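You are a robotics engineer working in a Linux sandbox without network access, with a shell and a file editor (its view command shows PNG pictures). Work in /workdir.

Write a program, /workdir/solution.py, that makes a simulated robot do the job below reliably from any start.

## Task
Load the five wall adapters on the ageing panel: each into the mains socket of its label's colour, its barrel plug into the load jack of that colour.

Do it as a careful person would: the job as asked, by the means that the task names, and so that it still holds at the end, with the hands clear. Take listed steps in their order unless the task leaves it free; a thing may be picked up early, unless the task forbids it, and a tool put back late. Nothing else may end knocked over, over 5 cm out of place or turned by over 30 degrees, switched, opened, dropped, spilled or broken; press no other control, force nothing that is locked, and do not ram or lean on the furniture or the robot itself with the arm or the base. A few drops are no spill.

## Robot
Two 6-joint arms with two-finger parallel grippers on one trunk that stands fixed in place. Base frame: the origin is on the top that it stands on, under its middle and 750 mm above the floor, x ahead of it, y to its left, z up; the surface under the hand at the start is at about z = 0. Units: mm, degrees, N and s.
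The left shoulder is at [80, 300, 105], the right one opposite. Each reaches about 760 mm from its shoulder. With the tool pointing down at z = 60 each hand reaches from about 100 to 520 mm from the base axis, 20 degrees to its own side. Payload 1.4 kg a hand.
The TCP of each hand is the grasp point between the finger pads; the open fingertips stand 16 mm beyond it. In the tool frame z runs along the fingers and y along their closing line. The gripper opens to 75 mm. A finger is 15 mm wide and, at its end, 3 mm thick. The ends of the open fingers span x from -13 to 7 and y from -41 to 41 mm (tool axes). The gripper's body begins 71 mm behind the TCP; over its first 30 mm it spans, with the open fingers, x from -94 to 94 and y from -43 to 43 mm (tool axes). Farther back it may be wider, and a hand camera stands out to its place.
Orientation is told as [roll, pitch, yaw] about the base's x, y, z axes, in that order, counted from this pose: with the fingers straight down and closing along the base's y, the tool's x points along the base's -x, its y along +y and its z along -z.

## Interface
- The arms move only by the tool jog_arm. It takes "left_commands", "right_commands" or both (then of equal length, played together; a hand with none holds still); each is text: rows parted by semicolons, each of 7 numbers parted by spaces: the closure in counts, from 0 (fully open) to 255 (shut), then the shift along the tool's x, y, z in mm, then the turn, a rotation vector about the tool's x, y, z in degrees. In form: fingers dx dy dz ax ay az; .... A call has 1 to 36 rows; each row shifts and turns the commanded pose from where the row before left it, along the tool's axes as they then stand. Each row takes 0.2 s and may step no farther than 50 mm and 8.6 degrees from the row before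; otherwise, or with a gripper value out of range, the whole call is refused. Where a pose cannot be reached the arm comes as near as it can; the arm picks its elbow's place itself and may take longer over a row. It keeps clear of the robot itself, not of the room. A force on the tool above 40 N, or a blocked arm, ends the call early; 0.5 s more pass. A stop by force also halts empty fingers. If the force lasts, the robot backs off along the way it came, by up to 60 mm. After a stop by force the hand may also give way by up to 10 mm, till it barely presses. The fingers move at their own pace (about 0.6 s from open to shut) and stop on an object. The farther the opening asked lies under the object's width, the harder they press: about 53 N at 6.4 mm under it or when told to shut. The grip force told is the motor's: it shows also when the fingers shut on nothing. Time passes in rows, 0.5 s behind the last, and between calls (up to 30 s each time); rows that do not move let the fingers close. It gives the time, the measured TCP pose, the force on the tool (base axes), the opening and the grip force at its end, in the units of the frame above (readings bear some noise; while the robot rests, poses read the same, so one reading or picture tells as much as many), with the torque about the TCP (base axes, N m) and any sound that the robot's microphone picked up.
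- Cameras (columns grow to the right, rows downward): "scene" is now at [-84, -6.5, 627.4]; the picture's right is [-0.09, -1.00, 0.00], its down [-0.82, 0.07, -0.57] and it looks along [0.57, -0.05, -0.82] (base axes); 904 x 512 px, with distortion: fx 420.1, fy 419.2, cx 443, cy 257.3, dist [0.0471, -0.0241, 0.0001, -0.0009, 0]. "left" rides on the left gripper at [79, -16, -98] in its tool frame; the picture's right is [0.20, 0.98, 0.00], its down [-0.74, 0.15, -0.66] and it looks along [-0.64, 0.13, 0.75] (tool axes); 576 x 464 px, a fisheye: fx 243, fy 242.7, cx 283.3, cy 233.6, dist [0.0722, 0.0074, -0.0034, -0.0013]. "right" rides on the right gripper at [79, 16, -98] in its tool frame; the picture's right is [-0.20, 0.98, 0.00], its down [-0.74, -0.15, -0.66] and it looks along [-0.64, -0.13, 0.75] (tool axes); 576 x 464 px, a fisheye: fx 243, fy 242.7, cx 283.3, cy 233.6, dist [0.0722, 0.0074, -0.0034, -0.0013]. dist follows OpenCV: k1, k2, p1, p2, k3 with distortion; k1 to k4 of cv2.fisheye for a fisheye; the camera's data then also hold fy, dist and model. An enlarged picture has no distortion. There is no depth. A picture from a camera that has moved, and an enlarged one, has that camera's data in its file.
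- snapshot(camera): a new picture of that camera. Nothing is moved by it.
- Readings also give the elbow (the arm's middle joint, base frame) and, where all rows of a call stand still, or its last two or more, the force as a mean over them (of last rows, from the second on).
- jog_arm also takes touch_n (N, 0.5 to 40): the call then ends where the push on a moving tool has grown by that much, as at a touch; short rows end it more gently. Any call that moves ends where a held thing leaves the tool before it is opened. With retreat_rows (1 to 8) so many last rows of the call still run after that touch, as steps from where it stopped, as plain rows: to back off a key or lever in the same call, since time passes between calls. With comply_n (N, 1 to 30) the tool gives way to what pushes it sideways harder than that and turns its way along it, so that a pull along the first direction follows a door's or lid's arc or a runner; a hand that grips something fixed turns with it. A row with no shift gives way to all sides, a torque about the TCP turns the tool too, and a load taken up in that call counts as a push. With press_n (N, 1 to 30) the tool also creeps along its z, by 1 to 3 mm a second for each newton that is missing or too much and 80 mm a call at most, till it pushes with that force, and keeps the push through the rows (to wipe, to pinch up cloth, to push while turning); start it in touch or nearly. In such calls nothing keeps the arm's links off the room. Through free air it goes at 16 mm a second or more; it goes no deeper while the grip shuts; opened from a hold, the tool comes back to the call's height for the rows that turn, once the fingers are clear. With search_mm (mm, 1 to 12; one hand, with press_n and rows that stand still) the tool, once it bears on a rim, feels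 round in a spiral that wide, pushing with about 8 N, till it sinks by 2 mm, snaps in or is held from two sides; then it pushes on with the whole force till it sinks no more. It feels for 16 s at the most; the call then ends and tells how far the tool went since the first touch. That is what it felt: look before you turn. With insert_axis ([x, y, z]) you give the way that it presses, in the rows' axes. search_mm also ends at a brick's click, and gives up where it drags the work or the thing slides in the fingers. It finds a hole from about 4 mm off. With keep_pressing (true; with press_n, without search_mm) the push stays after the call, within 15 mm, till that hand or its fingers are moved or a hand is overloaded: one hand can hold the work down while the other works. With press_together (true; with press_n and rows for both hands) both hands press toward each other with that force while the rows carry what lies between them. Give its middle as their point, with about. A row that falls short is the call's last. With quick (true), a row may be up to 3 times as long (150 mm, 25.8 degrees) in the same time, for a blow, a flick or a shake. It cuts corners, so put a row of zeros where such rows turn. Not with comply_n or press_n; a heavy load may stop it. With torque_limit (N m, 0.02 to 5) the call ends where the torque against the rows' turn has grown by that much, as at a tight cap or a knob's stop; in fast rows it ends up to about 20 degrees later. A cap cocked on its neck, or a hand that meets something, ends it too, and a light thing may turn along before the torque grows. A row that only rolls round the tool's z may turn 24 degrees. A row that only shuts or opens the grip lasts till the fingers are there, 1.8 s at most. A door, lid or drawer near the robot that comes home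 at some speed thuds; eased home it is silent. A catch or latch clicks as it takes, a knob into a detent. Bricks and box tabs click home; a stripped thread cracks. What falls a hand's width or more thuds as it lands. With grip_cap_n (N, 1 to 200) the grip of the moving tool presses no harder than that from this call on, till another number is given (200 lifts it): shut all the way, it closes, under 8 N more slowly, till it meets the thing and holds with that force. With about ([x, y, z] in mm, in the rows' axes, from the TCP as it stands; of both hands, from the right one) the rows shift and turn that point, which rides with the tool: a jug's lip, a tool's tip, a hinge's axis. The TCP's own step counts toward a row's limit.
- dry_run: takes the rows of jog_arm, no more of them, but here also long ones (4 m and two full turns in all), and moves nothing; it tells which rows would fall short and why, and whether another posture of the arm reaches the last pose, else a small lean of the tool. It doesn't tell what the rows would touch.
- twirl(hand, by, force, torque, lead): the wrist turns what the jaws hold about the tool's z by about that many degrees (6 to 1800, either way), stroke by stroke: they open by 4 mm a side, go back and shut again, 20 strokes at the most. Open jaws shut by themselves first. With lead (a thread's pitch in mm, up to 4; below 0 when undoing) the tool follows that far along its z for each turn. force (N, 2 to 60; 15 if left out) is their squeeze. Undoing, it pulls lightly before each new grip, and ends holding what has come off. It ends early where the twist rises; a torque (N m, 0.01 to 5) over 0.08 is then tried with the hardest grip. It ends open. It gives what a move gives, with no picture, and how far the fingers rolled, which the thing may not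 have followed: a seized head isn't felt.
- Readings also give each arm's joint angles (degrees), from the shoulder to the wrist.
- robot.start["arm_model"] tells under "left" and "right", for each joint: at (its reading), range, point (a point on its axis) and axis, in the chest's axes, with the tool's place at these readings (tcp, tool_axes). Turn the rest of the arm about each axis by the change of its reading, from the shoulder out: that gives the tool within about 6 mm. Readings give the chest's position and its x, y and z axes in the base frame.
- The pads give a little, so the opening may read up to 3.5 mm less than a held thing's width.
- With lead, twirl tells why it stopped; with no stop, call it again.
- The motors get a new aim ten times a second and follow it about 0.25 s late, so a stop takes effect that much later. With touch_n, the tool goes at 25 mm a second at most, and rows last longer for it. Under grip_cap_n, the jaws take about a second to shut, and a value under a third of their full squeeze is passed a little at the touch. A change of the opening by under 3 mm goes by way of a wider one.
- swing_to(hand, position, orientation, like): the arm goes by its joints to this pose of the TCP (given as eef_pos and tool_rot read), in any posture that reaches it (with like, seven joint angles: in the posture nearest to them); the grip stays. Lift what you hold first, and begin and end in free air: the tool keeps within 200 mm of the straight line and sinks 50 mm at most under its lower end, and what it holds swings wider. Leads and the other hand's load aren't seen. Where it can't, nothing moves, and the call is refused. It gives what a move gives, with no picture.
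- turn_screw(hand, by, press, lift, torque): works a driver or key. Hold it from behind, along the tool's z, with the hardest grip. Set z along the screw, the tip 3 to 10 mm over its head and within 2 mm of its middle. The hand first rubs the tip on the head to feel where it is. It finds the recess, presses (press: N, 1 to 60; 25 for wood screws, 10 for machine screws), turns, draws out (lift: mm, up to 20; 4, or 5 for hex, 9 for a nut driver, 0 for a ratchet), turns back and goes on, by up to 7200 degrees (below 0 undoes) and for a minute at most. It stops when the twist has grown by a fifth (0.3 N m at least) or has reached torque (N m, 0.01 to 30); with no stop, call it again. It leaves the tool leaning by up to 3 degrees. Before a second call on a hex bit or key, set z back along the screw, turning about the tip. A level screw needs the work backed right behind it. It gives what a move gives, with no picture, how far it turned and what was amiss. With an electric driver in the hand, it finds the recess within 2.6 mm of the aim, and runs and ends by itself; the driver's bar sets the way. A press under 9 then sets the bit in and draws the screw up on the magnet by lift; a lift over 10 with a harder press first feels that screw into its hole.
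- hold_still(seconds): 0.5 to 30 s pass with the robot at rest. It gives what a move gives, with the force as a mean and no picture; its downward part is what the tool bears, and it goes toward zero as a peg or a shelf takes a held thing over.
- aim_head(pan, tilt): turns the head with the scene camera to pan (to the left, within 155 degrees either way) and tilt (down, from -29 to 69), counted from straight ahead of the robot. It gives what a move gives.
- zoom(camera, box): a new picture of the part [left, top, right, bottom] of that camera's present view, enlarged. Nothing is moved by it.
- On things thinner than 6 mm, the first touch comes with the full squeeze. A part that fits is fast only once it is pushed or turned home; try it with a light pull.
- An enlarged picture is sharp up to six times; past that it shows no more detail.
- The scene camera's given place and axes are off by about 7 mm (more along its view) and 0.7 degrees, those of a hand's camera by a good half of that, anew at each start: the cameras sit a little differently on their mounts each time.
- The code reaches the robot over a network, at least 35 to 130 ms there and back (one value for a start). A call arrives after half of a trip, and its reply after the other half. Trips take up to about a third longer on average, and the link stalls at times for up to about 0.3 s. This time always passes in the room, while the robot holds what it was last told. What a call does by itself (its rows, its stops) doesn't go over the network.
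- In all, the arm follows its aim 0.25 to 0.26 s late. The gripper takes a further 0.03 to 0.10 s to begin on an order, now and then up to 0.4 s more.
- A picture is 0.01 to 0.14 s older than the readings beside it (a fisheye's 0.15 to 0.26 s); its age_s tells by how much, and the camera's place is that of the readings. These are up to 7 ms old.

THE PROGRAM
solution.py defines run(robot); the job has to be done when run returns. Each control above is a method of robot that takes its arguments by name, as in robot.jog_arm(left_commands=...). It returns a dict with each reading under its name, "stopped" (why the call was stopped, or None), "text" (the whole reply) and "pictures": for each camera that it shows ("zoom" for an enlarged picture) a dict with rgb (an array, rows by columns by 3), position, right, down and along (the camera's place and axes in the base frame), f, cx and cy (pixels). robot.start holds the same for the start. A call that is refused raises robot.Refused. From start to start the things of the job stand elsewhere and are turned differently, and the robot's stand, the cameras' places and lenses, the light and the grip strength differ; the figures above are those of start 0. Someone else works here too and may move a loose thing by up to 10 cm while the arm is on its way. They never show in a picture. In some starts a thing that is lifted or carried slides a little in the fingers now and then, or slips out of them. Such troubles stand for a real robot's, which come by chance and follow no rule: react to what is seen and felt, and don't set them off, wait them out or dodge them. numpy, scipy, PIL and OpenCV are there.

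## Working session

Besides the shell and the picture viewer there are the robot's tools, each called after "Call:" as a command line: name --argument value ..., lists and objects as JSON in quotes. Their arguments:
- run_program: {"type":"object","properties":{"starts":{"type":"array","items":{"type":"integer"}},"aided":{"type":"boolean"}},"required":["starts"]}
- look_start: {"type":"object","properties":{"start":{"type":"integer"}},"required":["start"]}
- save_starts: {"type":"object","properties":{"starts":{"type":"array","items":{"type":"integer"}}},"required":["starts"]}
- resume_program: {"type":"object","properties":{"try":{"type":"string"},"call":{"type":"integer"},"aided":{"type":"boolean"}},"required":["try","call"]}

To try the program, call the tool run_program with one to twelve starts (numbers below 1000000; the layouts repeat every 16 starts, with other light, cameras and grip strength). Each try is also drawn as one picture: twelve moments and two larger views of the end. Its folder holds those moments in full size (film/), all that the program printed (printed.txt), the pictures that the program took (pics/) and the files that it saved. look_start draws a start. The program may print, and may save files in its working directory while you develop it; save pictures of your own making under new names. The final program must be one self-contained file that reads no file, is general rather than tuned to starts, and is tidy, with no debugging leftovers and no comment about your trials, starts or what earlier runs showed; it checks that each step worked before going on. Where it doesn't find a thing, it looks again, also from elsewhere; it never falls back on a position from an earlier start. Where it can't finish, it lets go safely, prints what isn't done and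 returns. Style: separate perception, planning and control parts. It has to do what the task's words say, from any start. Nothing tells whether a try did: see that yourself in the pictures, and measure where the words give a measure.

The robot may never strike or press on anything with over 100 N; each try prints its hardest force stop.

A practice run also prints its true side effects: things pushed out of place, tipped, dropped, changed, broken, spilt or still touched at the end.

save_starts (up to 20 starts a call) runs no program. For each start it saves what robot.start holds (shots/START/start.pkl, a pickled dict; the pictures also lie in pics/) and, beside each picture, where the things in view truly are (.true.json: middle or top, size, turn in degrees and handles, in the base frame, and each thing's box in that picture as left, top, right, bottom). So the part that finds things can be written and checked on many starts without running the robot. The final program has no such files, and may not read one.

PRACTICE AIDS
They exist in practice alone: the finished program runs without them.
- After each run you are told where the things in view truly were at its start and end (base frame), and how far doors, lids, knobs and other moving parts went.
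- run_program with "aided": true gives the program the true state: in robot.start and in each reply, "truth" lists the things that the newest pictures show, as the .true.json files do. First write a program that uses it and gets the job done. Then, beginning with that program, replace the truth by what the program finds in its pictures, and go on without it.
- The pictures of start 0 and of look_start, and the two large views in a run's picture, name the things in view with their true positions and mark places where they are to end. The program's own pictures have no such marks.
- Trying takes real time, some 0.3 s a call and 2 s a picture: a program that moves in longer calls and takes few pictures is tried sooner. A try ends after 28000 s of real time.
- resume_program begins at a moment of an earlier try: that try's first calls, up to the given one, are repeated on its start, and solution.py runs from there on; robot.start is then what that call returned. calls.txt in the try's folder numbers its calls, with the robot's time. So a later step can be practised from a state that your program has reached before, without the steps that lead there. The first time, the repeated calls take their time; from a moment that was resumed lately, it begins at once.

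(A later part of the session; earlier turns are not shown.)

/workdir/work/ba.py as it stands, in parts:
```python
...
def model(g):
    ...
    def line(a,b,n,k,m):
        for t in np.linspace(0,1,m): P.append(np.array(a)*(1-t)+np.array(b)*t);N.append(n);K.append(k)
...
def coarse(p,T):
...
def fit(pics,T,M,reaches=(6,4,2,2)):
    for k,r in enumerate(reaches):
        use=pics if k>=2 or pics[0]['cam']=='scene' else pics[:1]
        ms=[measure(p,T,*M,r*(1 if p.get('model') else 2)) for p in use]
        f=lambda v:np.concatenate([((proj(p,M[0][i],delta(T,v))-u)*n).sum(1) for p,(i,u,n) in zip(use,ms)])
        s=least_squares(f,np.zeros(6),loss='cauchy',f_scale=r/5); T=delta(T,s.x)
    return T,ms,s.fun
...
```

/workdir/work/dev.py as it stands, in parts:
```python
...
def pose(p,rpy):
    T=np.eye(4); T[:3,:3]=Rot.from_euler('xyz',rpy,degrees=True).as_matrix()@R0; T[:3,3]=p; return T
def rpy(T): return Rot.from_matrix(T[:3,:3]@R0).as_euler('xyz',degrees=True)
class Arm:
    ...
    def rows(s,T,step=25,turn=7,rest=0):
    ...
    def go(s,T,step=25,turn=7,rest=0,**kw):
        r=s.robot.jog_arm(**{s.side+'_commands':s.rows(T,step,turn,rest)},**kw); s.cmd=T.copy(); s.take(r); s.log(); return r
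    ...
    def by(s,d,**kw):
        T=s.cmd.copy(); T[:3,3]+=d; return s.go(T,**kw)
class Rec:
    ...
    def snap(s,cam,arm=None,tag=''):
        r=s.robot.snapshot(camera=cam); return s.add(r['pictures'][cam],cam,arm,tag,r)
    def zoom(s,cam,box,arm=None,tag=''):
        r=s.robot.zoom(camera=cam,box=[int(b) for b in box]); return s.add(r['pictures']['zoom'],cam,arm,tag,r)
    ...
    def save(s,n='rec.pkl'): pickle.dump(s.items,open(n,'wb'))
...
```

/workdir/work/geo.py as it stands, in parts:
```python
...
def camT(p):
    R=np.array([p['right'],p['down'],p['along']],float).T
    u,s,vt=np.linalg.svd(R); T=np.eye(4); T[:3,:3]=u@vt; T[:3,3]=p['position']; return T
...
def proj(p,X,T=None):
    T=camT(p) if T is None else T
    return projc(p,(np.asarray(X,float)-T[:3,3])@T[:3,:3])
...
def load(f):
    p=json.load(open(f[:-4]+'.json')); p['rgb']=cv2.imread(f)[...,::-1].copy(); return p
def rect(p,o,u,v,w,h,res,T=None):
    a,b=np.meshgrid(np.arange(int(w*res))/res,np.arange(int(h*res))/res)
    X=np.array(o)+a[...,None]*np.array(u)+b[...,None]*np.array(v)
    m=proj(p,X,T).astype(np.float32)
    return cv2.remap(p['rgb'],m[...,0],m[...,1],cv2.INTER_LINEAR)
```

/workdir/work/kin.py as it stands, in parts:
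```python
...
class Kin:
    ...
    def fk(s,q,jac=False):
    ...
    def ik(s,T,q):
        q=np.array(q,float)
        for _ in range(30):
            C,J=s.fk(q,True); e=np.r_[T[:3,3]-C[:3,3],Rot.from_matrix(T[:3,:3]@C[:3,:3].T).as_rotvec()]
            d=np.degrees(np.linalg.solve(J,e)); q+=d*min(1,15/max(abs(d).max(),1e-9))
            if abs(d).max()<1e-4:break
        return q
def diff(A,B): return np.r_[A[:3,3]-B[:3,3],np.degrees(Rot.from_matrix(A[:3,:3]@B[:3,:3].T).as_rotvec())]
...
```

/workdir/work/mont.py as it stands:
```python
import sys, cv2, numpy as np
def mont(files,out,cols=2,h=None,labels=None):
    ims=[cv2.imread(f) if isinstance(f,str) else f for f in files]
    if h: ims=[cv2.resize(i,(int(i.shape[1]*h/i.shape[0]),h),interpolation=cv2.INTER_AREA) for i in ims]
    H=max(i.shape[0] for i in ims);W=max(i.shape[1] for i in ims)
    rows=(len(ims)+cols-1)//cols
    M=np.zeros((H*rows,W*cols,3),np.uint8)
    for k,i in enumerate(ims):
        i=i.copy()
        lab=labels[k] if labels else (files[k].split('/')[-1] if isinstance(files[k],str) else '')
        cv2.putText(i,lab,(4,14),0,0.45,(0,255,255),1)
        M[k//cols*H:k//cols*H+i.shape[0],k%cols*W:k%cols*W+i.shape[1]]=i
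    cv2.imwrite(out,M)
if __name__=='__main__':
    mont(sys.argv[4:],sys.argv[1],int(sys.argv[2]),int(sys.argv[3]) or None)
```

Call:
run_program --starts '[1]' --aided true

```text
start 1: the program ran to its end; ended at 316 s after 126 calls; force stops 0; side effects: none; picture: runs/005_start1/film.png
truly, at the start (base frame, mm): red-label adapter lead middle [214.0, 111.0, 4.0]; red-label wall adapter middle [300.0, 163.0, 13.0], turned -78.0 degrees; red-ring barrel plug middle [321.0, 108.0, 6.0], turned -78.0 degrees; yellow-label adapter lead middle [211.0, 307.0, 4.0]; yellow-label wall adapter middle [307.0, 275.0, 13.0], turned -128.0 degrees; yellow-ring barrel plug middle [279.0, 223.0, 6.0], turned -128.0 degrees; green-label adapter lead middle [227.0, -128.0, 4.0]; green-label wall adapter middle [324.0, -106.0, 13.0], turned -97.0 degrees; green-ring barrel plug middle [328.0, -164.0, 6.0], turned -97.0 degrees; blue-label adapter lead middle [264.0, -337.0, 4.0]; blue-label wall adapter middle [329.0, -261.0, 13.0], turned -61.0 degrees; blue-ring barrel plug middle [367.0, -307.0, 6.0], turned -61.0 degrees; white-label adapter lead middle [233.0, -8.0, 4.0]; white-label wall adapter middle [323.0, 35.0, 13.0], turned -84.0 degrees; white-ring barrel plug middle [339.0, -21.0, 6.0], turned -84.0 degrees; green terminal block middle [339.0, 493.0, 19.0], turned 0.0 degrees
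truly, at the end (base frame, mm): red-label adapter lead middle [214.0, 111.0, 4.0]; red-label wall adapter middle [300.0, 163.0, 13.0], turned -78.0 degrees; red-ring barrel plug middle [321.0, 108.0, 6.0], turned -78.0 degrees; yellow-label adapter lead middle [211.0, 307.0, 4.0]; yellow-label wall adapter middle [307.0, 275.0, 13.0], turned -128.0 degrees; yellow-ring barrel plug middle [279.0, 223.0, 6.0], turned -128.0 degrees; green-label adapter lead middle [227.0, -128.0, 4.0]; green-label wall adapter middle [324.0, -106.0, 13.0], turned -97.0 degrees; green-ring barrel plug middle [328.0, -164.0, 6.0], turned -97.0 degrees; blue-label adapter lead middle [264.0, -337.0, 4.0]; blue-label wall adapter middle [329.0, -261.0, 13.0], turned -61.0 degrees; blue-ring barrel plug middle [367.0, -307.0, 6.0], turned -61.0 degrees; white-label adapter lead middle [233.0, -8.0, 4.0]; white-label wall adapter middle [323.0, 35.0, 13.0], turned -84.0 degrees; white-ring barrel plug middle [339.0, -21.0, 6.0], turned -84.0 degrees; copper rod coil middle [275.0, 495.0, 23.0], turned -90.0 degrees
3.0 left cmd [350. 200.  80.] [  0. -30.   0.] err [-2.8 -0.6  3.9] [-0.7 -0.3  0.5] F [-0.17 -0.45  1.37] w 75.1 0.1 q [ 22.3  -9.    0.  124.4  36.1 100.6  19.9] 
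left xline mean [-4.63  0.94 -1.62] std [1.01 0.54 0.42] q mean [ 0.17 -0.59  0.74  0.34  0.11  0.43] std [0.09 0.12 0.1  0.23 0.09 0.1 ]
left jstep mean [-1.41  1.05 -1.03] std [0.69 0.55 0.7 ] q mean [-0.21 -0.59  0.82 -0.56 -0.32 -0.35] std [0.15 0.12 0.18 0.21 0.09 0.14]
left jramp mean [-0.02  0.25 -0.65] std [0.6  0.43 0.57] q mean [-0.27 -0.25  0.43 -0.52 -0.54 -0.45] std [0.08 0.23 0.25 0.2  0.12 0.16]
left jease mean [ 0.09  0.03 -0.68] std [0.68 0.2  0.57] q mean [-0.24 -0.26  0.47 -0.6  -0.52 -0.42] std [0.08 0.27 0.22 0.15 0.14 0.08]
left dither mean [ 0.71 -0.75 -0.46] std [0.39 0.33 0.45] q mean [ 0.07  0.3  -0.17 -0.05 -0.03 -0.06] std [0.09 0.11 0.09 0.12 0.1  0.14]
left dither2 mean [ 1.74 -1.34 -0.28] std [0.44 0.35 0.37] q mean [ 0.17  0.44 -0.29 -0.2   0.13  0.09] std [0.1  0.05 0.06 0.09 0.12 0.11]
t=156.9 left cmd [300. 300. 120.] [  0. -30.   0.] err [ 6.2 -1.4  1.8] [ 0.2 -1.1 -0.1] F [ 2.3 -1.1  2.2] w 75.1 0.2 q [  0.6 -25.2   0.  127.5  46.6  90.5   0.4] 
t=159.5 right cmd [340. -60. 110.] [  0. -30.   0.] err [-2.3 -1.8  5.8] [ 0.5  0.4 -0.2] F [-0.4 -1.2  0.5] w 75.0 0.0 q [ 45.3   7.2   0.  100.2  50.4 110.2  41.4] 
t=160.9 right cmd [350. -60.  80.] [  0. -30.   0.] err [-0.4  3.1  6. ] [ 0.9 -0.2 -0.6] F [-0.4   0.36  1.23] w 75.0 0.0 q [ 44.6  10.    0.  104.   43.1 110.2  40.9] 
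right xline mean [-3.07 -1.2  -0.25] std [0.72 0.46 0.65] q mean [ 0.37 -0.38  0.47  0.31  0.48  0.51] std [0.08 0.14 0.16 0.15 0.2  0.06]
right jstep mean [-0.48 -0.98  0.81] std [0.73 0.8  0.59] q mean [-0.22 -0.55  0.52 -0.37 -0.42 -0.3 ] std [0.15 0.21 0.28 0.26 0.13 0.15]
right jramp mean [-1.15 -0.27 -0.36] std [0.4  0.61 0.5 ] q mean [-0.07 -0.37  0.53 -0.37 -0.4  -0.18] std [0.12 0.17 0.18 0.15 0.17 0.11]
right jease mean [-1.72 -0.09 -0.5 ] std [0.34 0.6  0.42] q mean [-0.01 -0.42  0.6  -0.36 -0.43 -0.1 ] std [0.12 0.16 0.2  0.13 0.19 0.11]
right dither mean [-1.78  1.14 -1.05] std [0.44 0.43 0.44] q mean [ 0.39  0.24 -0.12  0.32  0.23  0.32] std [0.05 0.1  0.11 0.13 0.06 0.15]
right dither2 mean [-1.11  1.28 -1.56] std [0.61 0.66 0.87] q mean [ 0.4   0.48 -0.3   0.36  0.38  0.3 ] std [0.07 0.16 0.23 0.25 0.1  0.12]
t=315.9 right cmd [ 300. -300.  120.] [  0. -30.   0.] err [3.1 3.4 1.7] [-0.5 -0.2 -0.1] F [0.5 0.9 0.2] w 75.0 0.1 q [  1.5 -25.1   0.  127.2  47.7  91.3   1.4]
```

```bash
cd /workdir; cat > solution.py <<'EOF'
import sys; sys.path.insert(0,'/workdir/work')
from kin import *
def run(robot):
    rec=Rec(robot); A=Arm(robot,'left')
    ad=np.array([335,80,13.]); pl=np.array([357,25,6.])
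    for p,r in (([420,70,110],[0,0,0]),([385,70,50],[0,0,0]),([355,80,55],[0,-25,12]),([365,25,45],[0,-35,12]),([350,40,55],[0,-30,70]),([370,40,55],[0,-30,-60]),([365,60,55],[0,-35,100])):
        A.go(pose([A.cmd[0,3],A.cmd[1,3],110],rpy(A.cmd)));A.go(pose([p[0],p[1],110],r))
        if p[0]==385: p=[370,70,55]
        A.go(pose(p,r),rest=3); s=rec.snap('left',A,'full')
        for X,h in((ad,50),(pl,28)):
            u=proj(s,X); k=h*243/np.linalg.norm(X-s['position'])
            rec.zoom('left',np.clip([u[0]-k,u[1]-k,u[0]+k,u[1]+k],0,[576,464,576,464]),A,'z')
    A.go(pose([300,200,120],[0,-10,0]))
    for side in('left','right'):
        if side=='right': A=Arm(robot,side); A.go(pose([250,-100,120],[0,-10,0]))
        for g in(0,128,218,255):
            A.g=g;A.go(A.cmd,rest=3);rec.snap(side,A,f'tips{A.w}');rec.zoom(side,[200,130,370,300],A,f'tips{A.w}')
    rec.save()
EOF
```

```text
(no output)
```

Call:
run_program --starts '[0]' --aided true

```text
start 0: the program ran to its end; ended at 61 s after 68 calls; force stops 0; side effects: none; picture: runs/006_start0/film.png
truly, at the start (base frame, mm): red-label adapter lead middle [250.0, 28.0, 4.0]; red-label wall adapter middle [335.0, 80.0, 13.0], turned -78.0 degrees; red-ring barrel plug middle [357.0, 25.0, 6.0], turned -78.0 degrees; yellow-label adapter lead middle [209.0, 183.0, 4.0]; yellow-label wall adapter middle [295.0, 235.0, 13.0], turned -79.0 degrees; yellow-ring barrel plug middle [316.0, 180.0, 6.0], turned -79.0 degrees; green-label adapter lead middle [185.0, -170.0, 4.0]; green-label wall adapter middle [282.0, -148.0, 13.0], turned -97.0 degrees; green-ring barrel plug middle [285.0, -207.0, 6.0], turned -97.0 degrees; blue-label adapter lead middle [228.0, -363.0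, 4.0]; blue-label wall adapter middle [303.0, -297.0, 13.0], turned -68.0 degrees; blue-ring barrel plug middle [334.0, -347.0, 6.0], turned -68.0 degrees; white-label adapter lead middle [265.0, -93.0, 3.0]; white-label wall adapter middle [350.0, -51.0, 13.0], turned -75.0 degrees; white-ring barrel plug middle [375.0, -104.0, 6.0], turned -75.0 degrees; green terminal block middle [339.0, 443.0, 19.0], turned 0.0 degrees
truly, at the end (base frame, mm): red-label adapter lead middle [250.0, 28.0, 4.0]; red-label wall adapter middle [335.0, 80.0, 13.0], turned -78.0 degrees; red-ring barrel plug middle [357.0, 25.0, 6.0], turned -78.0 degrees; yellow-label adapter lead middle [209.0, 183.0, 4.0]; yellow-label wall adapter middle [295.0, 235.0, 13.0], turned -79.0 degrees; yellow-ring barrel plug middle [316.0, 180.0, 6.0], turned -79.0 degrees; green-label adapter lead middle [185.0, -170.0, 4.0]; green-label wall adapter middle [282.0, -148.0, 13.0], turned -97.0 degrees; green-ring barrel plug middle [285.0, -207.0, 6.0], turned -97.0 degrees; blue-label adapter lead middle [228.0, -363.0, 4.0]; blue-label wall adapter middle [303.0, -297.0, 13.0], turned -68.0 degrees; blue-ring barrel plug middle [334.0, -347.0, 6.0], turned -68.0 degrees; white-label adapter lead middle [265.0, -93.0, 3.0]; white-label wall adapter middle [350.0, -51.0, 13.0], turned -75.0 degrees; white-ring barrel plug middle [375.0, -104.0, 6.0], turned -75.0 degrees; green terminal block middle [339.0, 443.0, 19.0], turned 0.0 degrees
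. -30. -60.] err [-5.2 20.2 -3.2] [ 1.4 -1.  -7.3] F [-3.1  1.4 -1.8] w 75.0 0.1 q [ 34.9   8.7   0.  101.5  42.2  75.3 -28.3] 
t=32.0 left cmd [370.  40.  55.] [  0. -30. -60.] err [-2.1 18.5  2.4] [ 1.6 -1.2 -7.3] F [-0.28 -0.99  1.28] w 75.0 0.1 q [ 34.9  11.4   0.  109.9  30.9  75.2 -28.3] 
t=33.6 left cmd [370.  40. 110.] [  0. -30. -60.] err [ -4.4  21.  -10.6] [ 0.8 -0.1 -7. ] F [-0.9 -1.2 -1.1] w 75.0 0.0 q [ 34.8   9.7   0.  101.8  42.   75.2 -28.5] 
t=38.0 left cmd [365.  60. 110.] [  0. -35. 100.] err [-2.  17.7 -2.3] [ -0.3   0.3 -40. ] F [-0.6  1.  -0.3] w 75.0 0.1 q [ 45.   28.6   0.   73.8  87.4 123.4 107.9] 
t=39.8 left cmd [365.  60.  55.] [  0. -35. 100.] err [ 1.2 14.6  1.9] [ -1.    0.5 -39.4] F [-0.07 -0.18  1.48] w 75.0 0.0 q [ 45.   30.    0.   83.4  76.  123.4 108.1] 
t=43.8 left cmd [300. 200. 120.] [  0. -10.   0.] err [101.1  26.5  -6.6] [ -0.1   0.  -39.5] F [-0.9 -0.6 -0.9] w 75.0 0.0 q [ 13.2  17.2   0.   86.4  67.5  85.5 -25.9] 
t=45.2 left cmd [300. 200. 120.] [  0. -10.   0.] err [101.2  26.6  -6.6] [ -0.1   0.  -39.5] F [-3.08  0.1  -1.35] w 75.0 0.1 q [ 13.2  17.3   0.   86.3  67.5  85.5 -26. ] 
t=47.1 left cmd [300. 200. 120.] [  0. -10.   0.] err [101.2  26.2  -6.5] [ -0.2  -0.1 -39.5] F [-1.98 -0.11 -1.11] w 36.9 0.1 q [ 13.2  17.3   0.   86.3  67.5  85.4 -26. ] 
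t=49.0 left cmd [300. 200. 120.] [  0. -10.   0.] err [101.   25.7  -6.6] [ -0.3  -0.1 -39.5] F [-2.4  -0.01 -1.03] w 11.2 0.1 q [ 13.2  17.3   0.   86.3  67.5  85.2 -25.9] 
t=50.9 left cmd [300. 200. 120.] [  0. -10.   0.] err [101.2  25.8  -6.5] [ -0.3  -0.1 -39.5] F [-2.37  0.37 -1.39] w 0.3 40.6 q [ 13.2  17.3   0.   86.3  67.5  85.3 -26. ] 
t=53.9 right cmd [ 250. -100.  120.] [  0. -10.   0.] err [ 0.6  0.4 -0.8] [0.2 0.7 0.3] F [ 0.4 -0.8  0.6] w 74.7 0.0 q [ 44.1   1.5   0.  103.5  68.2  96.3  43.4] 
t=55.3 right cmd [ 250. -100.  120.] [  0. -10.   0.] err [ 0.5  0.5 -0.8] [0.2 0.7 0.1] F [1.75 0.56 0.71] w 74.7 0.0 q [ 44.1   1.4   0.  103.5  68.2  96.3  43.5] 
t=57.2 right cmd [ 250. -100.  120.] [  0. -10.   0.] err [ 0.5  0.4 -0.8] [0.2 0.7 0.2] F [1.63 1.25 0.88] w 37.1 0.1 q [ 44.1   1.4   0.  103.5  68.2  96.3  43.5] 
t=59.1 right cmd [ 250. -100.  120.] [  0. -10.   0.] err [ 0.4  0.4 -0.9] [0.2 0.7 0.2] F [1.48 1.3  1.19] w 11.1 0.1 q [ 44.1   1.4   0.  103.5  68.2  96.3  43.5] 
t=60.8 right cmd [ 250. -100.  120.] [  0. -10.   0.] err [ 0.4  0.3 -0.9] [0.2 0.7 0.2] F [1.17 0.85 0.36] w 0.0 40.4 q [ 44.1   1.4   0.  103.5  68.2  96.3  43.5]
```

```bash
cd /workdir/work; cat > an6.py <<'EOF'
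from kin import *
from ba import *
it=pickle.load(open('../runs/006_start0/rec.pkl','rb'))
g,_=pickle.load(open('ba.pkl','rb'))
for k in 'z0 z1 pz0 pz1 dz hz tz'.split(): g[k]-=5.3
M=model(g); Ts=[]
for p in it[:21:3]:
    C=camT(p);T=C.copy();T[:3,3]-=O
    T=coarse(p,T); T,ms,r=fit([p],T,M); Ts.append(T); W=T.copy();W[:3,3]+=O;print(len(r),np.median(abs(r)),diff(W,C))
pickle.dump(Ts,open('an6.pkl','wb'))
gm=lambda p:(255*(p['rgb']/255.)**0.7).astype(np.uint8)[...,::-1]
mont([gm(it[3*k+j]) for j in(1,2) for k in(1,2,4,5)],'a.png',4,h=460)
EOF
python3 an6.py
```

```text
256 0.10649965318725083 [-4.41  6.86 -3.08 -0.64 -1.69 -0.11]
232 0.08607278569903326 [-1.95  6.47 -1.59 -0.54 -1.33 -0.13]
246 0.07272030643478003 [-4.86  5.57 -0.76 -0.23 -1.41 -0.31]
255 0.06873092953250799 [-5.14  5.78 -1.67  0.05 -1.26 -0.19]
182 0.08584932238973106 [-6.64  1.11 -0.82 -0.4  -0.75  0.22]
234 0.07674964570350962 [-1.34  3.38  0.46 -0.61 -1.69 -0.38]
191 0.09468307447999408 [-6.78  0.63 -0.32 -0.41 -0.7   0.26]
```

View /workdir/work/a.png

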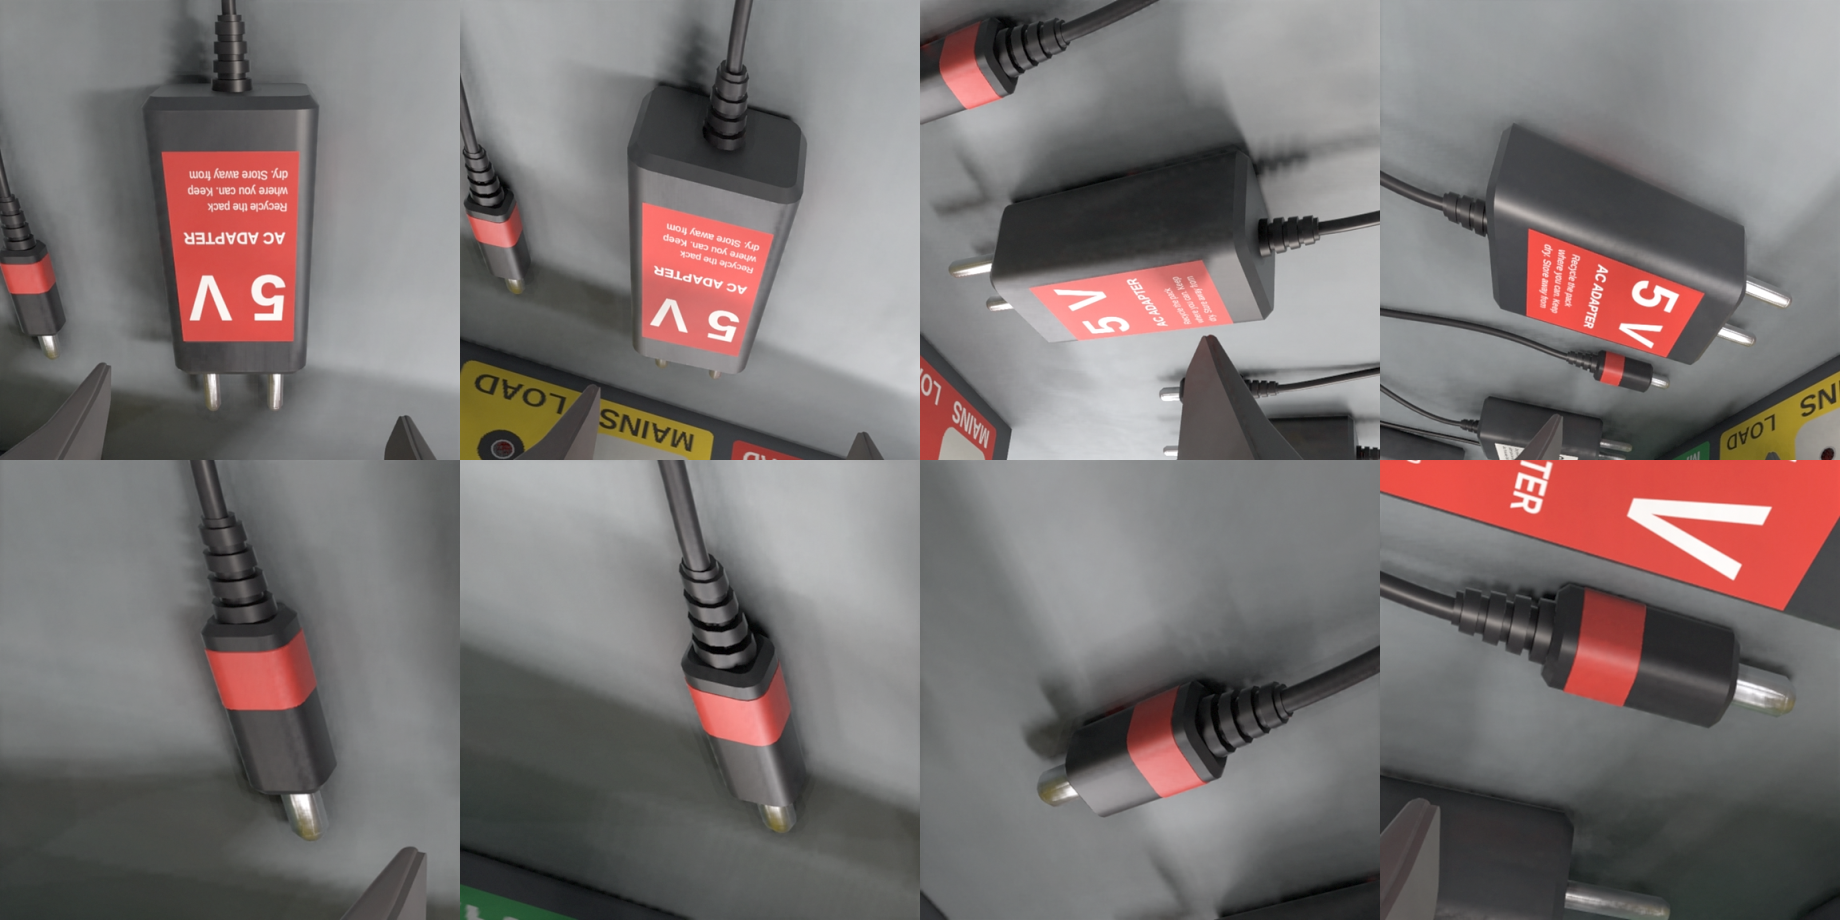

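```bash
cd /workdir/work; cat > an6b.py <<'EOF'
from kin import *
from ba import delta,O,mont
from scipy.optimize import least_squares
it=pickle.load(open('../runs/006_start0/rec.pkl','rb'));Ts=pickle.load(open('an6.pkl','rb'))
def red(p):
    im=cv2.GaussianBlur(p['rgb'].astype(np.float32),(0,0),0.7);return im[...,0]-im[...,1]
def blob(p,T,X):
    r=red(p);u=proj(p,X,T)
    r=cv2.resize(r,None,fx=4,fy=4,interpolation=cv2.INTER_CUBIC)
    cs,_=cv2.findContours((r>60).astype(np.uint8),cv2.RETR_EXTERNAL,cv2.CHAIN_APPROX_NONE)
    cs=[(c[:,0]+.5)/4-.5 for c in cs if len(c)>100]
    return min(cs,key=lambda c:np.linalg.norm(c.mean(0)-u))[::12]
def pdist(poly,pts):
    a=poly;b=np.roll(poly,-1,0);d=b-a
    t=np.clip(((pts[:,None]-a)*d).sum(2)/((d*d).sum(1)+1e-12),0,1)
    return np.linalg.norm(pts[:,None]-a-t[...,None]*d,axis=2).min(1)
def obj(v):
    T=np.eye(4);T[:3,3]=v[:3];T[:3,:3]=Rot.from_euler('xyz',v[3:6],degrees=True).as_matrix();return T
tr=lambda T,P:np.asarray(P,float)@T[:3,:3].T+T[:3,3]
ad=np.array([333,80,26.])-O;pl=np.array([352,25,8.])-O
ks=[1,2,4,5]
B={k:blob(it[3*k+1],Ts[k],ad) for k in ks}
def f(x):
    P=tr(obj(x),[[x[6],x[7],0],[x[6],-x[7],0],[-x[6],-x[7],0],[-x[6],x[7],0]])
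    return np.concatenate([pdist(proj(it[3*k+1],P,Ts[k]),B[k]) for k in ks])
s=least_squares(f,np.r_[ad+[-3,4,0],0,0,12,21,13.5]);s=least_squares(f,s.x,loss='cauchy');print('label',s.x,np.median(s.fun));LA=obj(s.x)
ks2=[1,2,3,4,5,6]
B2={k:blob(it[3*k+2],Ts[k],pl) for k in ks2}
cen=lambda X:np.concatenate([proj(it[3*k+2],X,Ts[k])-B2[k].mean(0) for k in ks2])
c=least_squares(cen,pl).x;print(c)
def grid(im,x0,y0,res,st=5):
    im=(255*(im/255.)**0.6).astype(np.uint8)[...,::-1].copy();H,W=im.shape[:2]
    for a in range(0,W//res,st): cv2.line(im,(a*res,0),(a*res,H),(0,120,0));cv2.putText(im,str(a+x0),(a*res,H-3),0,0.35,(0,255,255))
    for a in range(0,H//res,st): cv2.line(im,(0,a*res),(W,a*res),(0,120,0));cv2.putText(im,str(y0-a),(0,a*res),0,0.35,(0,255,255))
    return im
ims=[]
for k,z in((1,-13),(5,-13),(4,-13),(1,0)):
    ims.append(grid(rect(it[3*k+1],tr(LA,[-55,25,z]),LA[:3,0],-LA[:3,1],110,50,8,Ts[k]),-55,25,8))
PL=obj([c[0]+0.5,c[1],5.5,0,0,s.x[5]])
for k in(1,5,4,3): ims.append(grid(rect(it[3*k+2],tr(PL,[-24,12,0]),PL[:3,0],-PL[:3,1],55,25,16,Ts[k]),-24,12,16,4))
mont(ims,'a.png',2);pickle.dump((LA,PL,B2),open('an6b.pkl','wb'))
EOF
python3 an6b.py
```

```text
label [-92.08 127.49  23.78  -0.01  -0.5   11.73  20.85  13.87] 0.43987403814494713
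[-69.1   74.54   6.21]
```

View /workdir/work/a.png

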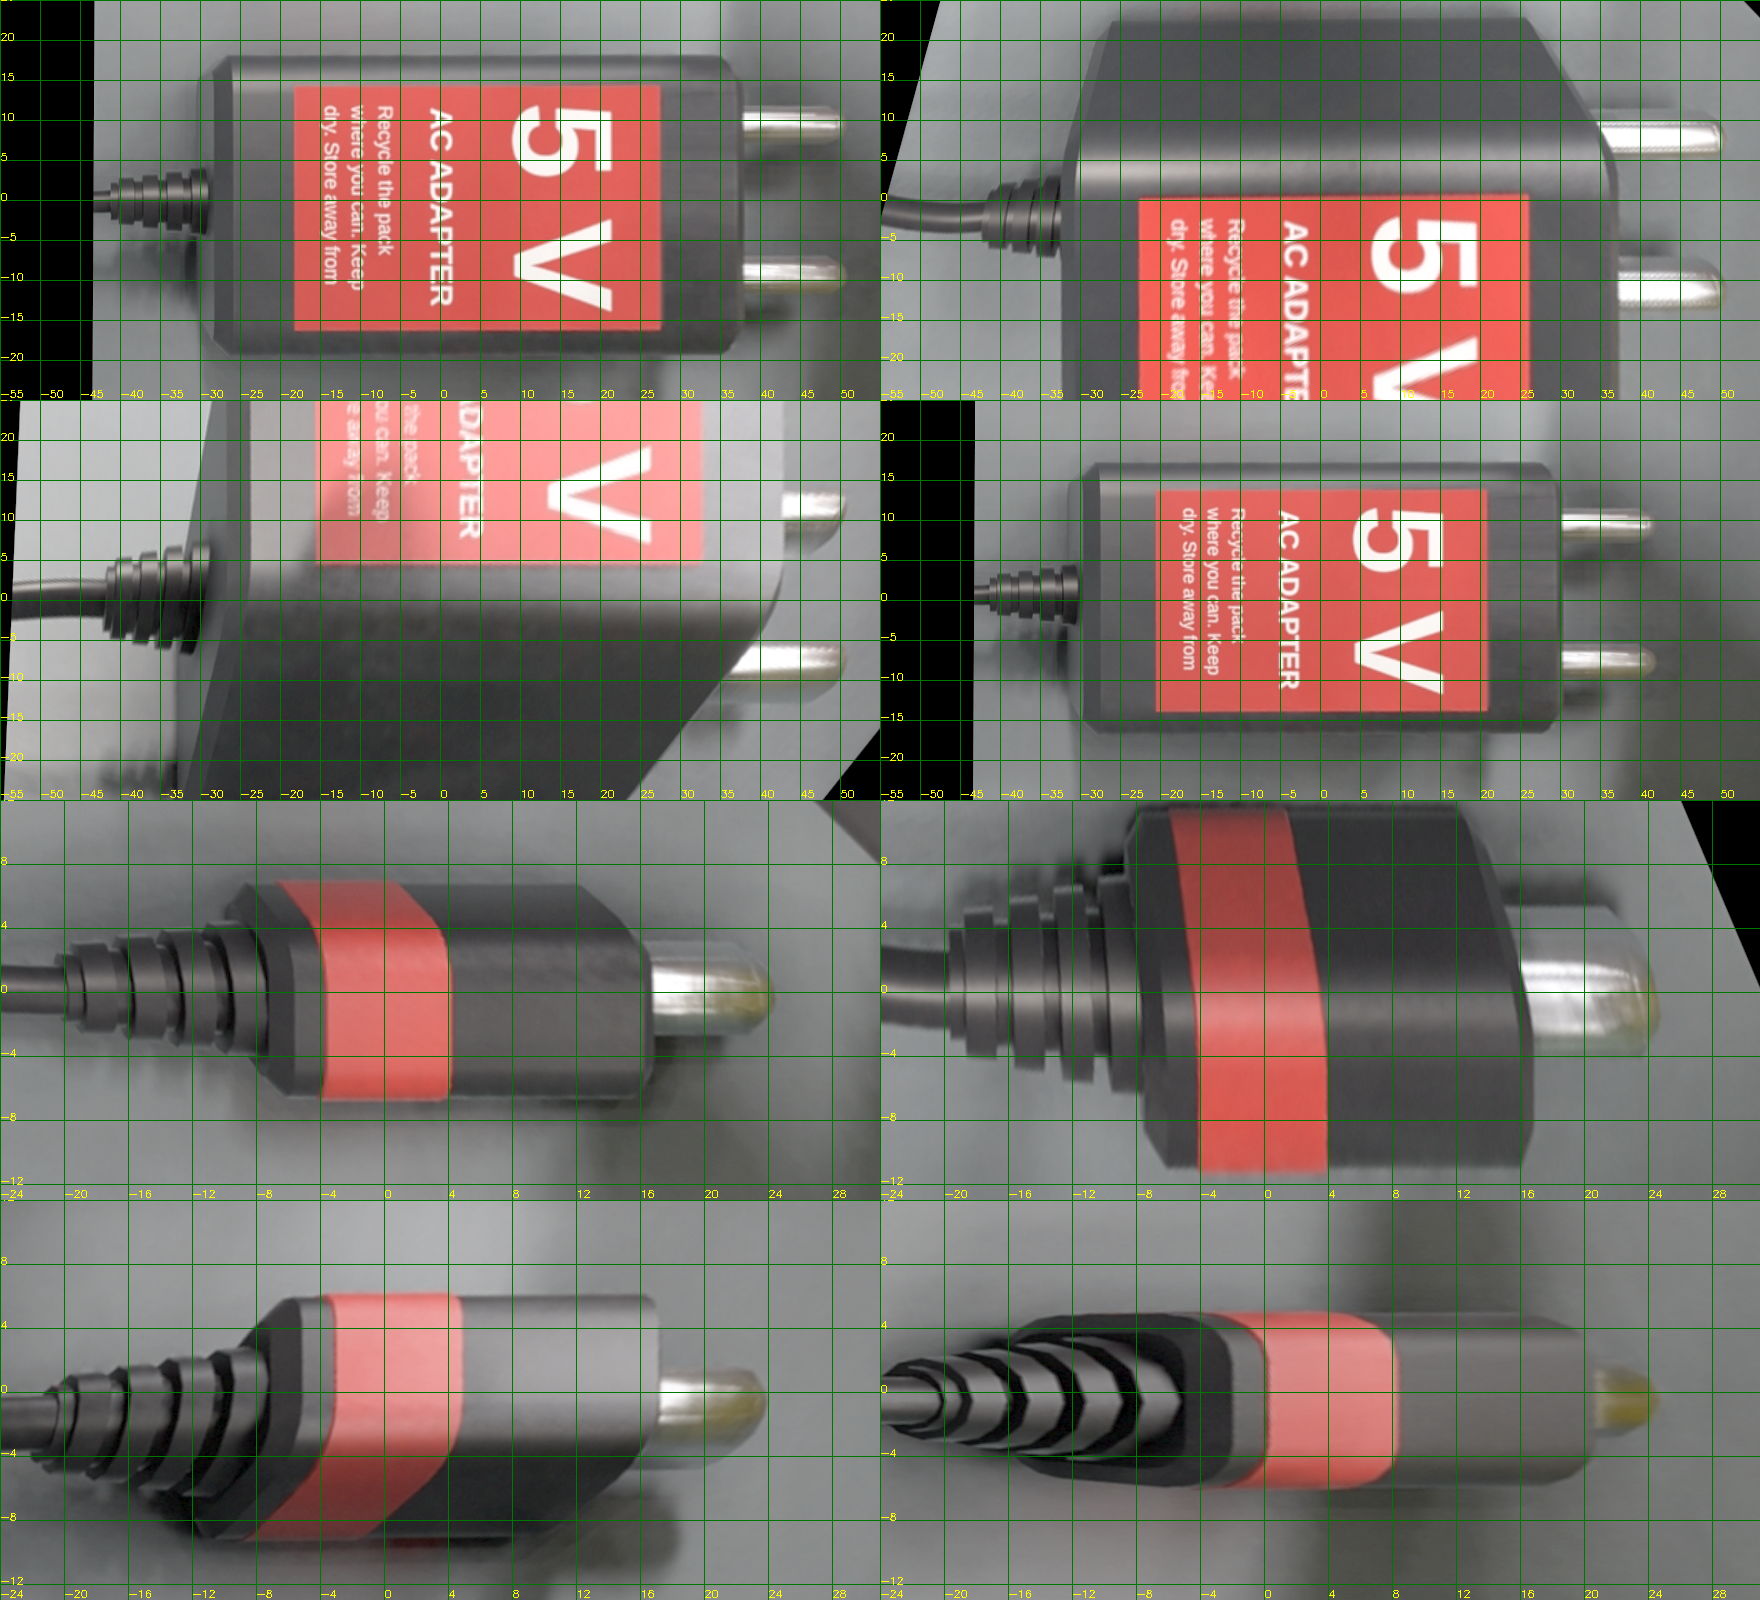

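```bash
cd /workdir; cat > solution.py <<'EOF'
import sys; sys.path.insert(0,'/workdir/work')
from kin import *
def run(robot):
    rec=Rec(robot)
    for side,y in (('left',125),):
        A=Arm(robot,side); K=Kin(robot.start,side); A.g=250
        A.go(pose([340,y,110],[0,-45,0])); A.go(pose([390,y,60],[0,-48,0]),rest=2)
        for k in range(12):
            r=A.by([5,0,0],rest=3); q=K.ik(A.T,A.q[K.k]); T,J=K.fk(q,True)
            M=np.array(r[side+'_moment'])
            print('   dq',K.ik(A.cmd,q)-q,'tau',J[:3].T@A.F/1000+J[3:].T@M,'M',M); rec.snap(side,A,'press')
            if r['stopped']: print(r['text']);break
        A.by([-80,0,0]); A.go(pose([340,y,110],[0,-30,0]))
        r=A.go(pose([340,y,110],[0,-30,100])); print(r['text'])
        r=A.go(A.cmd); print(r['text'])
        A.cmd=A.T.copy()
        for x,yy,pt,yw in((260,330,-25,0),(240,300,-35,0),(220,300,-35,0),(200,300,-35,0),(200,300,-20,0),(180,150,-35,0),(150,0,-35,0),(240,300,-35,60),(240,300,-35,-60),(400,-150,-35,0),(400,-250,-35,0)):
            print(x,yy,pt,yw,robot.dry_run(left_commands=A.rows(pose([x,yy,20],[0,pt,yw]),40))['text'])
    rec.save()
EOF
```

```text
(no output)
```

Call:
run_program --starts '[0]' --aided true

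```text
start 0: the program ran to its end; ended at 30 s after 41 calls; force stops 0; side effects: none; picture: runs/007_start0/film.png
truly, at the start (base frame, mm): red-label adapter lead middle [250.0, 28.0, 4.0]; red-label wall adapter middle [335.0, 80.0, 13.0], turned -78.0 degrees; red-ring barrel plug middle [357.0, 25.0, 6.0], turned -78.0 degrees; yellow-label adapter lead middle [209.0, 183.0, 4.0]; yellow-label wall adapter middle [295.0, 235.0, 13.0], turned -79.0 degrees; yellow-ring barrel plug middle [316.0, 180.0, 6.0], turned -79.0 degrees; green-label adapter lead middle [185.0, -170.0, 4.0]; green-label wall adapter middle [282.0, -148.0, 13.0], turned -97.0 degrees; green-ring barrel plug middle [285.0, -207.0, 6.0], turned -97.0 degrees; blue-label adapter lead middle [228.0, -363.0, 4.0]; blue-label wall adapter middle [303.0, -297.0, 13.0], turned -68.0 degrees; blue-ring barrel plug middle [334.0, -347.0, 6.0], turned -68.0 degrees; white-label adapter lead middle [265.0, -93.0, 3.0]; white-label wall adapter middle [350.0, -51.0, 13.0], turned -75.0 degrees; white-ring barrel plug middle [375.0, -104.0, 6.0], turned -75.0 degrees; green terminal block middle [339.0, 443.0, 19.0], turned 0.0 degrees
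truly, at the end (base frame, mm): red-label adapter lead middle [250.0, 28.0, 4.0]; red-label wall adapter middle [335.0, 80.0, 13.0], turned -78.0 degrees; red-ring barrel plug middle [357.0, 25.0, 6.0], turned -78.0 degrees; yellow-label adapter lead middle [209.0, 183.0, 4.0]; yellow-label wall adapter middle [295.0, 235.0, 13.0], turned -79.0 degrees; yellow-ring barrel plug middle [316.0, 180.0, 6.0], turned -79.0 degrees; green-label adapter lead middle [185.0, -170.0, 4.0]; green-label wall adapter middle [282.0, -148.0, 13.0], turned -97.0 degrees; green-ring barrel plug middle [285.0, -207.0, 6.0], turned -97.0 degrees; blue-label adapter lead middle [228.0, -363.0, 4.0]; blue-label wall adapter middle [303.0, -297.0, 13.0], turned -68.0 degrees; blue-ring barrel plug middle [334.0, -347.0, 6.0], turned -68.0 degrees; white-label adapter lead middle [265.0, -93.0, 3.0]; white-label wall adapter middle [350.0, -51.0, 13.0], turned -75.0 degrees; white-ring barrel plug middle [375.0, -104.0, 6.0], turned -75.0 degrees; burn-in chart middle [641.0, 149.0, 94.0], turned -84.0 degrees
: [193.1, -301.6, 344.5]
left joints allow a turn about the tool's z of: [20.0, 0.0]
chest position: [-0.1, 0.0, 105.0]
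chest axes: [[1.0, 0.0, 0.0], [0.0, 1.0, 0.0], [0.0, 0.0, 1.0]]
head pan, tilt: [-4.9, 55.4]
260 330 -25 0 left hand would fall short: row 11 (row 11: the arm would meet the robot's body; short by 11.0 mm and 3.0 degrees; no clear posture reaches the last pose from here; it does with the tool turned by [-14.0, 0.0, -6.0] degrees about the base axes)
240 300 -35 0 left hand would fall short: row 11 (row 11: the arm would meet the robot's body; short by 20.0 mm and 7.0 degrees; no clear posture reaches the last pose from here; it does with the tool turned by [0.0, 30.0, 0.0] degrees about the base axes)
220 300 -35 0 left hand would fall short: row 10, 11 (row 10: the arm would meet the robot's body; short by 5.0 mm and 2.0 degrees; no clear posture reaches the last pose from here; it does with the tool turned by [17.0, 21.0, 12.0] degrees about the base axes)
200 300 -35 0 left hand would fall short: row 10, 11 (row 10: the arm would meet the robot's body; short by 12.0 mm and 4.0 degrees; no clear posture reaches the last pose from here)
200 300 -20 0 left hand would fall short: row 10, 11 (row 10: the arm would meet the robot's body; short by 8.0 mm and 3.0 degrees; no clear posture reaches the last pose from here; it does with the tool turned by [20.0, 21.0, 7.0] degrees about the base axes)
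180 150 -35 0 every row is in reach
150 0 -35 0 left hand would fall short: row 11 (row 11: the arm would meet the robot's body; short by 22.0 mm and 7.0 degrees; no clear posture reaches the last pose from here; it does with the tool turned by [9.0, 11.0, 6.0] degrees about the base axes)
240 300 -35 60 every row is in reach
240 300 -35 -60 left hand would fall short: row 15, 16, 17, 18, 19, 20 (row 15: the arm would meet the robot's body; short by 6.0 mm and 3.0 degrees; another posture of the arm reaches the last pose)
400 -150 -35 0 left hand would fall short: row 11 (row 11: the arm would meet the other arm; short by 9.0 mm and 2.0 degrees; no clear posture reaches the last pose from here; it does with the tool turned by [-12.0, 0.0, -9.0] degrees about the base axes)
400 -250 -35 0 left hand would fall short: row 7, 8, 9, 10, 11 (row 7: joint 4 at its end (1 is at the shoulder); short by 20.0 mm and 4.0 degrees; no clear posture reaches the last pose from here; it does with the tool turned by [-17.0, -21.0, -12.0] degrees about the base axes)
```

```bash
cd /workdir; grep -v "^right\|^chest\|^head" runs/007_start0/printed.txt | head -56 | cut -c1-250
```

```text
t=2.2 left cmd [340. 125. 110.] [  0. -45.   0.] err [0.4 0.5 0.1] [ 0.2  0.8 -0.5] F [ 1.7 -1.   0.6] w 2.1 0.1 q [ 41.6 -10.8   0.  124.7  30.1 117.5  32.1] 
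t=3.9 left cmd [390. 125.  60.] [  0. -48.   0.] err [ 0.5 -0.9  5.8] [-0.4 -0.6  0.7] F [ 0.14 -0.74  1.9 ] w 2.1 0.1 q [ 36.8  -1.2   0.  129.6   9.4 116.8  26.8] 
t=5.3 left cmd [395. 125.  60.] [  0. -48.   0.] err [-2.8  1.1  0. ] [0.3 0.2 0.1] F [-1.62  0.75 -0.16] w 2.1 0.1 q [ 36.2  -0.1   0.  129.6   9.1 116.3  26.3] 
   dq [-0.25  0.39 -0.2  -0.66 -0.41 -0.44] tau [ 0.02  0.17  0.63  0.4  -0.01 -0.03] M [0.   0.04 0.01]
t=6.8 left cmd [400. 125.  60.] [  0. -48.   0.] err [-4.7  1.7 -2.6] [ 0.7  0.5 -0.2] F [-2.2   1.13 -0.29] w 2.1 0.0 q [ 35.8   0.8   0.  129.1   8.8 116.   25.9] 
   dq [-0.38  0.31 -0.57 -0.64 -0.54 -0.51] tau [-0.06  0.24  0.88  0.54  0.05 -0.01] M [0.   0.02 0.06]
t=8.3 left cmd [405. 125.  60.] [  0. -48.   0.] err [-4.8  2.3 -2.4] [ 0.6  0.4 -0.2] F [-2.61  0.85 -0.17] w 2.1 0.1 q [ 35.2   1.5   0.  128.5   8.4 115.6  25.4] 
   dq [-0.27  0.51 -0.81 -0.4  -0.42 -0.35] tau [ 0.08  0.25  0.94  0.61  0.01 -0.01] M [0.03 0.06 0.08]
t=9.9 left cmd [410. 125.  60.] [  0. -48.   0.] err [-4.4  2.2 -2.2] [ 0.5  0.4 -0.1] F [-2.95  1.18 -0.07] w 2.1 0.1 q [ 34.6   2.4   0.  127.6   8.3 115.2  24.9] 
   dq [-0.22  0.47 -0.73 -0.4  -0.36 -0.36] tau [ 0.09  0.19  1.01  0.65  0.01 -0.06] M [0.02 0.01 0.01]
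t=11.4 left cmd [415. 125.  60.] [  0. -48.   0.] err [-4.7  2.  -2. ] [ 0.5  0.4 -0.1] F [-2.59  0.82 -0.34] w 2.1 0.1 q [ 34.1   3.2   0.  126.6   8.2 114.9  24.6] 
   dq [-0.27  0.51 -0.74 -0.46 -0.41 -0.4 ] tau [ 0.08  0.27  0.95  0.59  0.02 -0.  ] M [0.03 0.01 0.08]
t=13.0 left cmd [420. 125.  60.] [  0. -48.   0.] err [-8.3  2.  -2.1] [ 1.   0.8 -0.8] F [-6.57  1.64  1.19] w 2.1 0.2 q [ 33.9   3.6   0.  126.    8.7 114.5  24.1] 
   dq [-0.58  0.93 -0.96 -1.15 -0.44 -0.32] tau [ 0.49 -0.21  1.48  1.05 -0.04 -0.  ] M [-0.03 -0.07  0.07]
t=14.5 left cmd [425. 125.  60.] [  0. -48.   0.] err [-13.1   2.1  -1.9] [ 1.6  1.5 -1.7] F [-8.76  2.25  2.66] w 2.1 0.1 q [ 33.8   3.9   0.  125.2   9.9 114.2  23.7] 
   dq [-0.9   1.48 -1.08 -2.34 -0.34 -0.23] tau [ 0.64 -0.67  1.63  1.31 -0.   -0.03] M [-0.02 -0.09  0.08]
t=16.1 left cmd [430. 125.  60.] [  0. -48.   0.] err [-17.8   2.3  -1.8] [ 2.   2.3 -2.4] F [-11.43   2.24   5.26] w 2.1 0.6 q [ 33.5   4.2   0.  124.4  11.  113.5  23.2] 
   dq [-1.14  1.99 -1.15 -3.59 -0.1  -0.2 ] tau [ 1.04 -1.55  1.38  1.45 -0.02  0.03] M [-0.03 -0.12  0.15]
t=17.6 left cmd [435. 125.  60.] [  0. -48.   0.] err [-22.6   2.4  -1.5] [ 2.5  3.3 -3.1] F [-13.88   2.51   7.07] w 2.2 0.6 q [ 33.3   4.7   0.  123.3  12.5 113.   22.9] 
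   dq [-1.39  2.38 -0.95 -5.24  0.1  -0.25] tau [ 1.41 -2.13  1.44  1.73 -0.07 -0.04] M [ 0.01 -0.15  0.1 ]
t=19.2 left cmd [440. 125.  60.] [  0. -48.   0.] err [-27.4   2.5  -1.3] [ 2.9  4.1 -3.8] F [-16.49   2.67   9.27] w 2.2 0.9 q [ 33.2   5.1   0.  122.3  13.8 112.6  22.5] 
   dq [-1.65  2.86 -1.03 -6.46  0.3  -0.19] tau [ 1.78 -2.84  1.39  1.99 -0.12 -0.04] M [ 0.02 -0.16  0.12]
t=20.7 left cmd [445. 125.  60.] [  0. -48.   0.] err [-32.1   2.5  -1.1] [ 3.4  5.1 -4.4] F [-18.5    2.83  10.84] w 2.2 0.5 q [ 33.    5.6   0.  121.2  15.3 112.1  22.2] 
   dq [-1.93  3.15 -0.79 -8.08  0.38 -0.29] tau [ 2.07 -3.4   1.37  2.2  -0.15 -0.04] M [ 0.02 -0.22  0.12]
t=22.2 left cmd [450. 125.  60.] [  0. -48.   0.] err [-37.2   2.6  -0.9] [ 3.6  6.  -5. ] F [-20.26   2.68  12.28] w 2.2 0.5 q [ 32.7   6.1   0.  120.3  16.5 111.4  21.7] 
   dq [-2.12  3.66 -0.9  -9.32  0.74 -0.22] tau [ 2.41 -3.9   1.3   2.37 -0.25  0.  ] M [ 0.   -0.24  0.14]
t=23.8 left cmd [370. 125.  60.] [  0. -48.   0.] err [ 1.4 -0.1 -1.3] [ 0.1  0.4 -0.2] F [ 2.2 -1.2 -0.1] w 2.2 0.0 q [ 38.7  -3.4   0.  132.8  10.  117.5  28.2] 
t=25.0 left cmd [340. 125. 110.] [  0. -30.   0.] err [-3.1  1.  -0.4] [ 0.5 -0.5 -0.6] F [-1.7  1.9 -1.5] w 2.2 0.1 q [ 37.2  -2.8   0.  112.6  45.2 108.   32.6] 
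t=28.0 left cmd [340. 125. 110.] [  0. -30. 100.] err [-2.6  0.5 -0.5] [ -0.4   0.1 -25.7] F [-1.9  1.4 -0.4] w 2.2 0.0 q [ 39.4  18.9   0.   86.4  87.2 117.4 116.6] 
time: 28.0
left_eef_pos: [337.4, 125.5, 109.5]
left_tool_rot: [-0.4, -29.9, 74.3]
left_ft_force: [-1.9, 1.4, -0.4]
left_moment: [0.03, -0.02, -0.02]
left_width: 2.2
left_gripper_force: 0.0
left_joint angles: [39.4, 18.9, 0.0, 86.4, 87.2, 117.4, 116.6]
left_elbow: [141.4, 232.0, 353.3]
left hand out of reach, approached as far as the arm can: row 12 (row 12: joint 4, 6 at its end (1 is at the shoulder); short by 1.0 mm and 5.0 degrees)
left joints allow a turn about the tool's z of: [20.0, 0.0]
t=28.9 left cmd [340. 125. 110.] [  0. -30. 100.] err [-2.6  0.5 -0.4] [ -0.4   0.1 -25.7] F [-2.52  2.05 -1.4 ] w 2.2 0.1 q [ 39.4  18.9   0.   86.4  87.2 117.4 116.6] 
time: 28.9
left_eef_pos: [337.4, 125.5, 109.6]
left_tool_rot: [-0.4, -29.9, 74.3]
left_ft_force: [-2.3, 1.8, -0.5]
left_mean force: [-2.52, 2.05, -1.4]
left_moment: [0.03, 0.01, 0.01]
left_width: 2.2
left_gripper_force: 0.1
left_joint angles: [39.4, 18.9, 0.0, 86.4, 87.2, 117.4, 116.6]
left_elbow: [141.4, 232.0, 353.3]
left joints allow a turn about the tool's z of: [20.0, 0.0]
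260 330 -25 0 left hand would fall short: row 11 (row 11: the arm would meet the robot's body; short by 11.0 mm and 3.0 degrees; no clear posture reaches the last pose from here; it does with the tool turned by [-14.0, 0.0, -6.0] degrees about the ba
240 300 -35 0 left hand would fall short: row 11 (row 11: the arm would meet the robot's body; short by 20.0 mm and 7.0 degrees; no clear posture reaches the last pose from here; it does with the tool turned by [0.0, 30.0, 0.0] degrees about the base
220 300 -35 0 left hand would fall short: row 10, 11 (row 10: the arm would meet the robot's body; short by 5.0 mm and 2.0 degrees; no clear posture reaches the last pose from here; it does with the tool turned by [17.0, 21.0, 12.0] degrees about the
200 300 -35 0 left hand would fall short: row 10, 11 (row 10: the arm would meet the robot's body; short by 12.0 mm and 4.0 degrees; no clear posture reaches the last pose from here)
```

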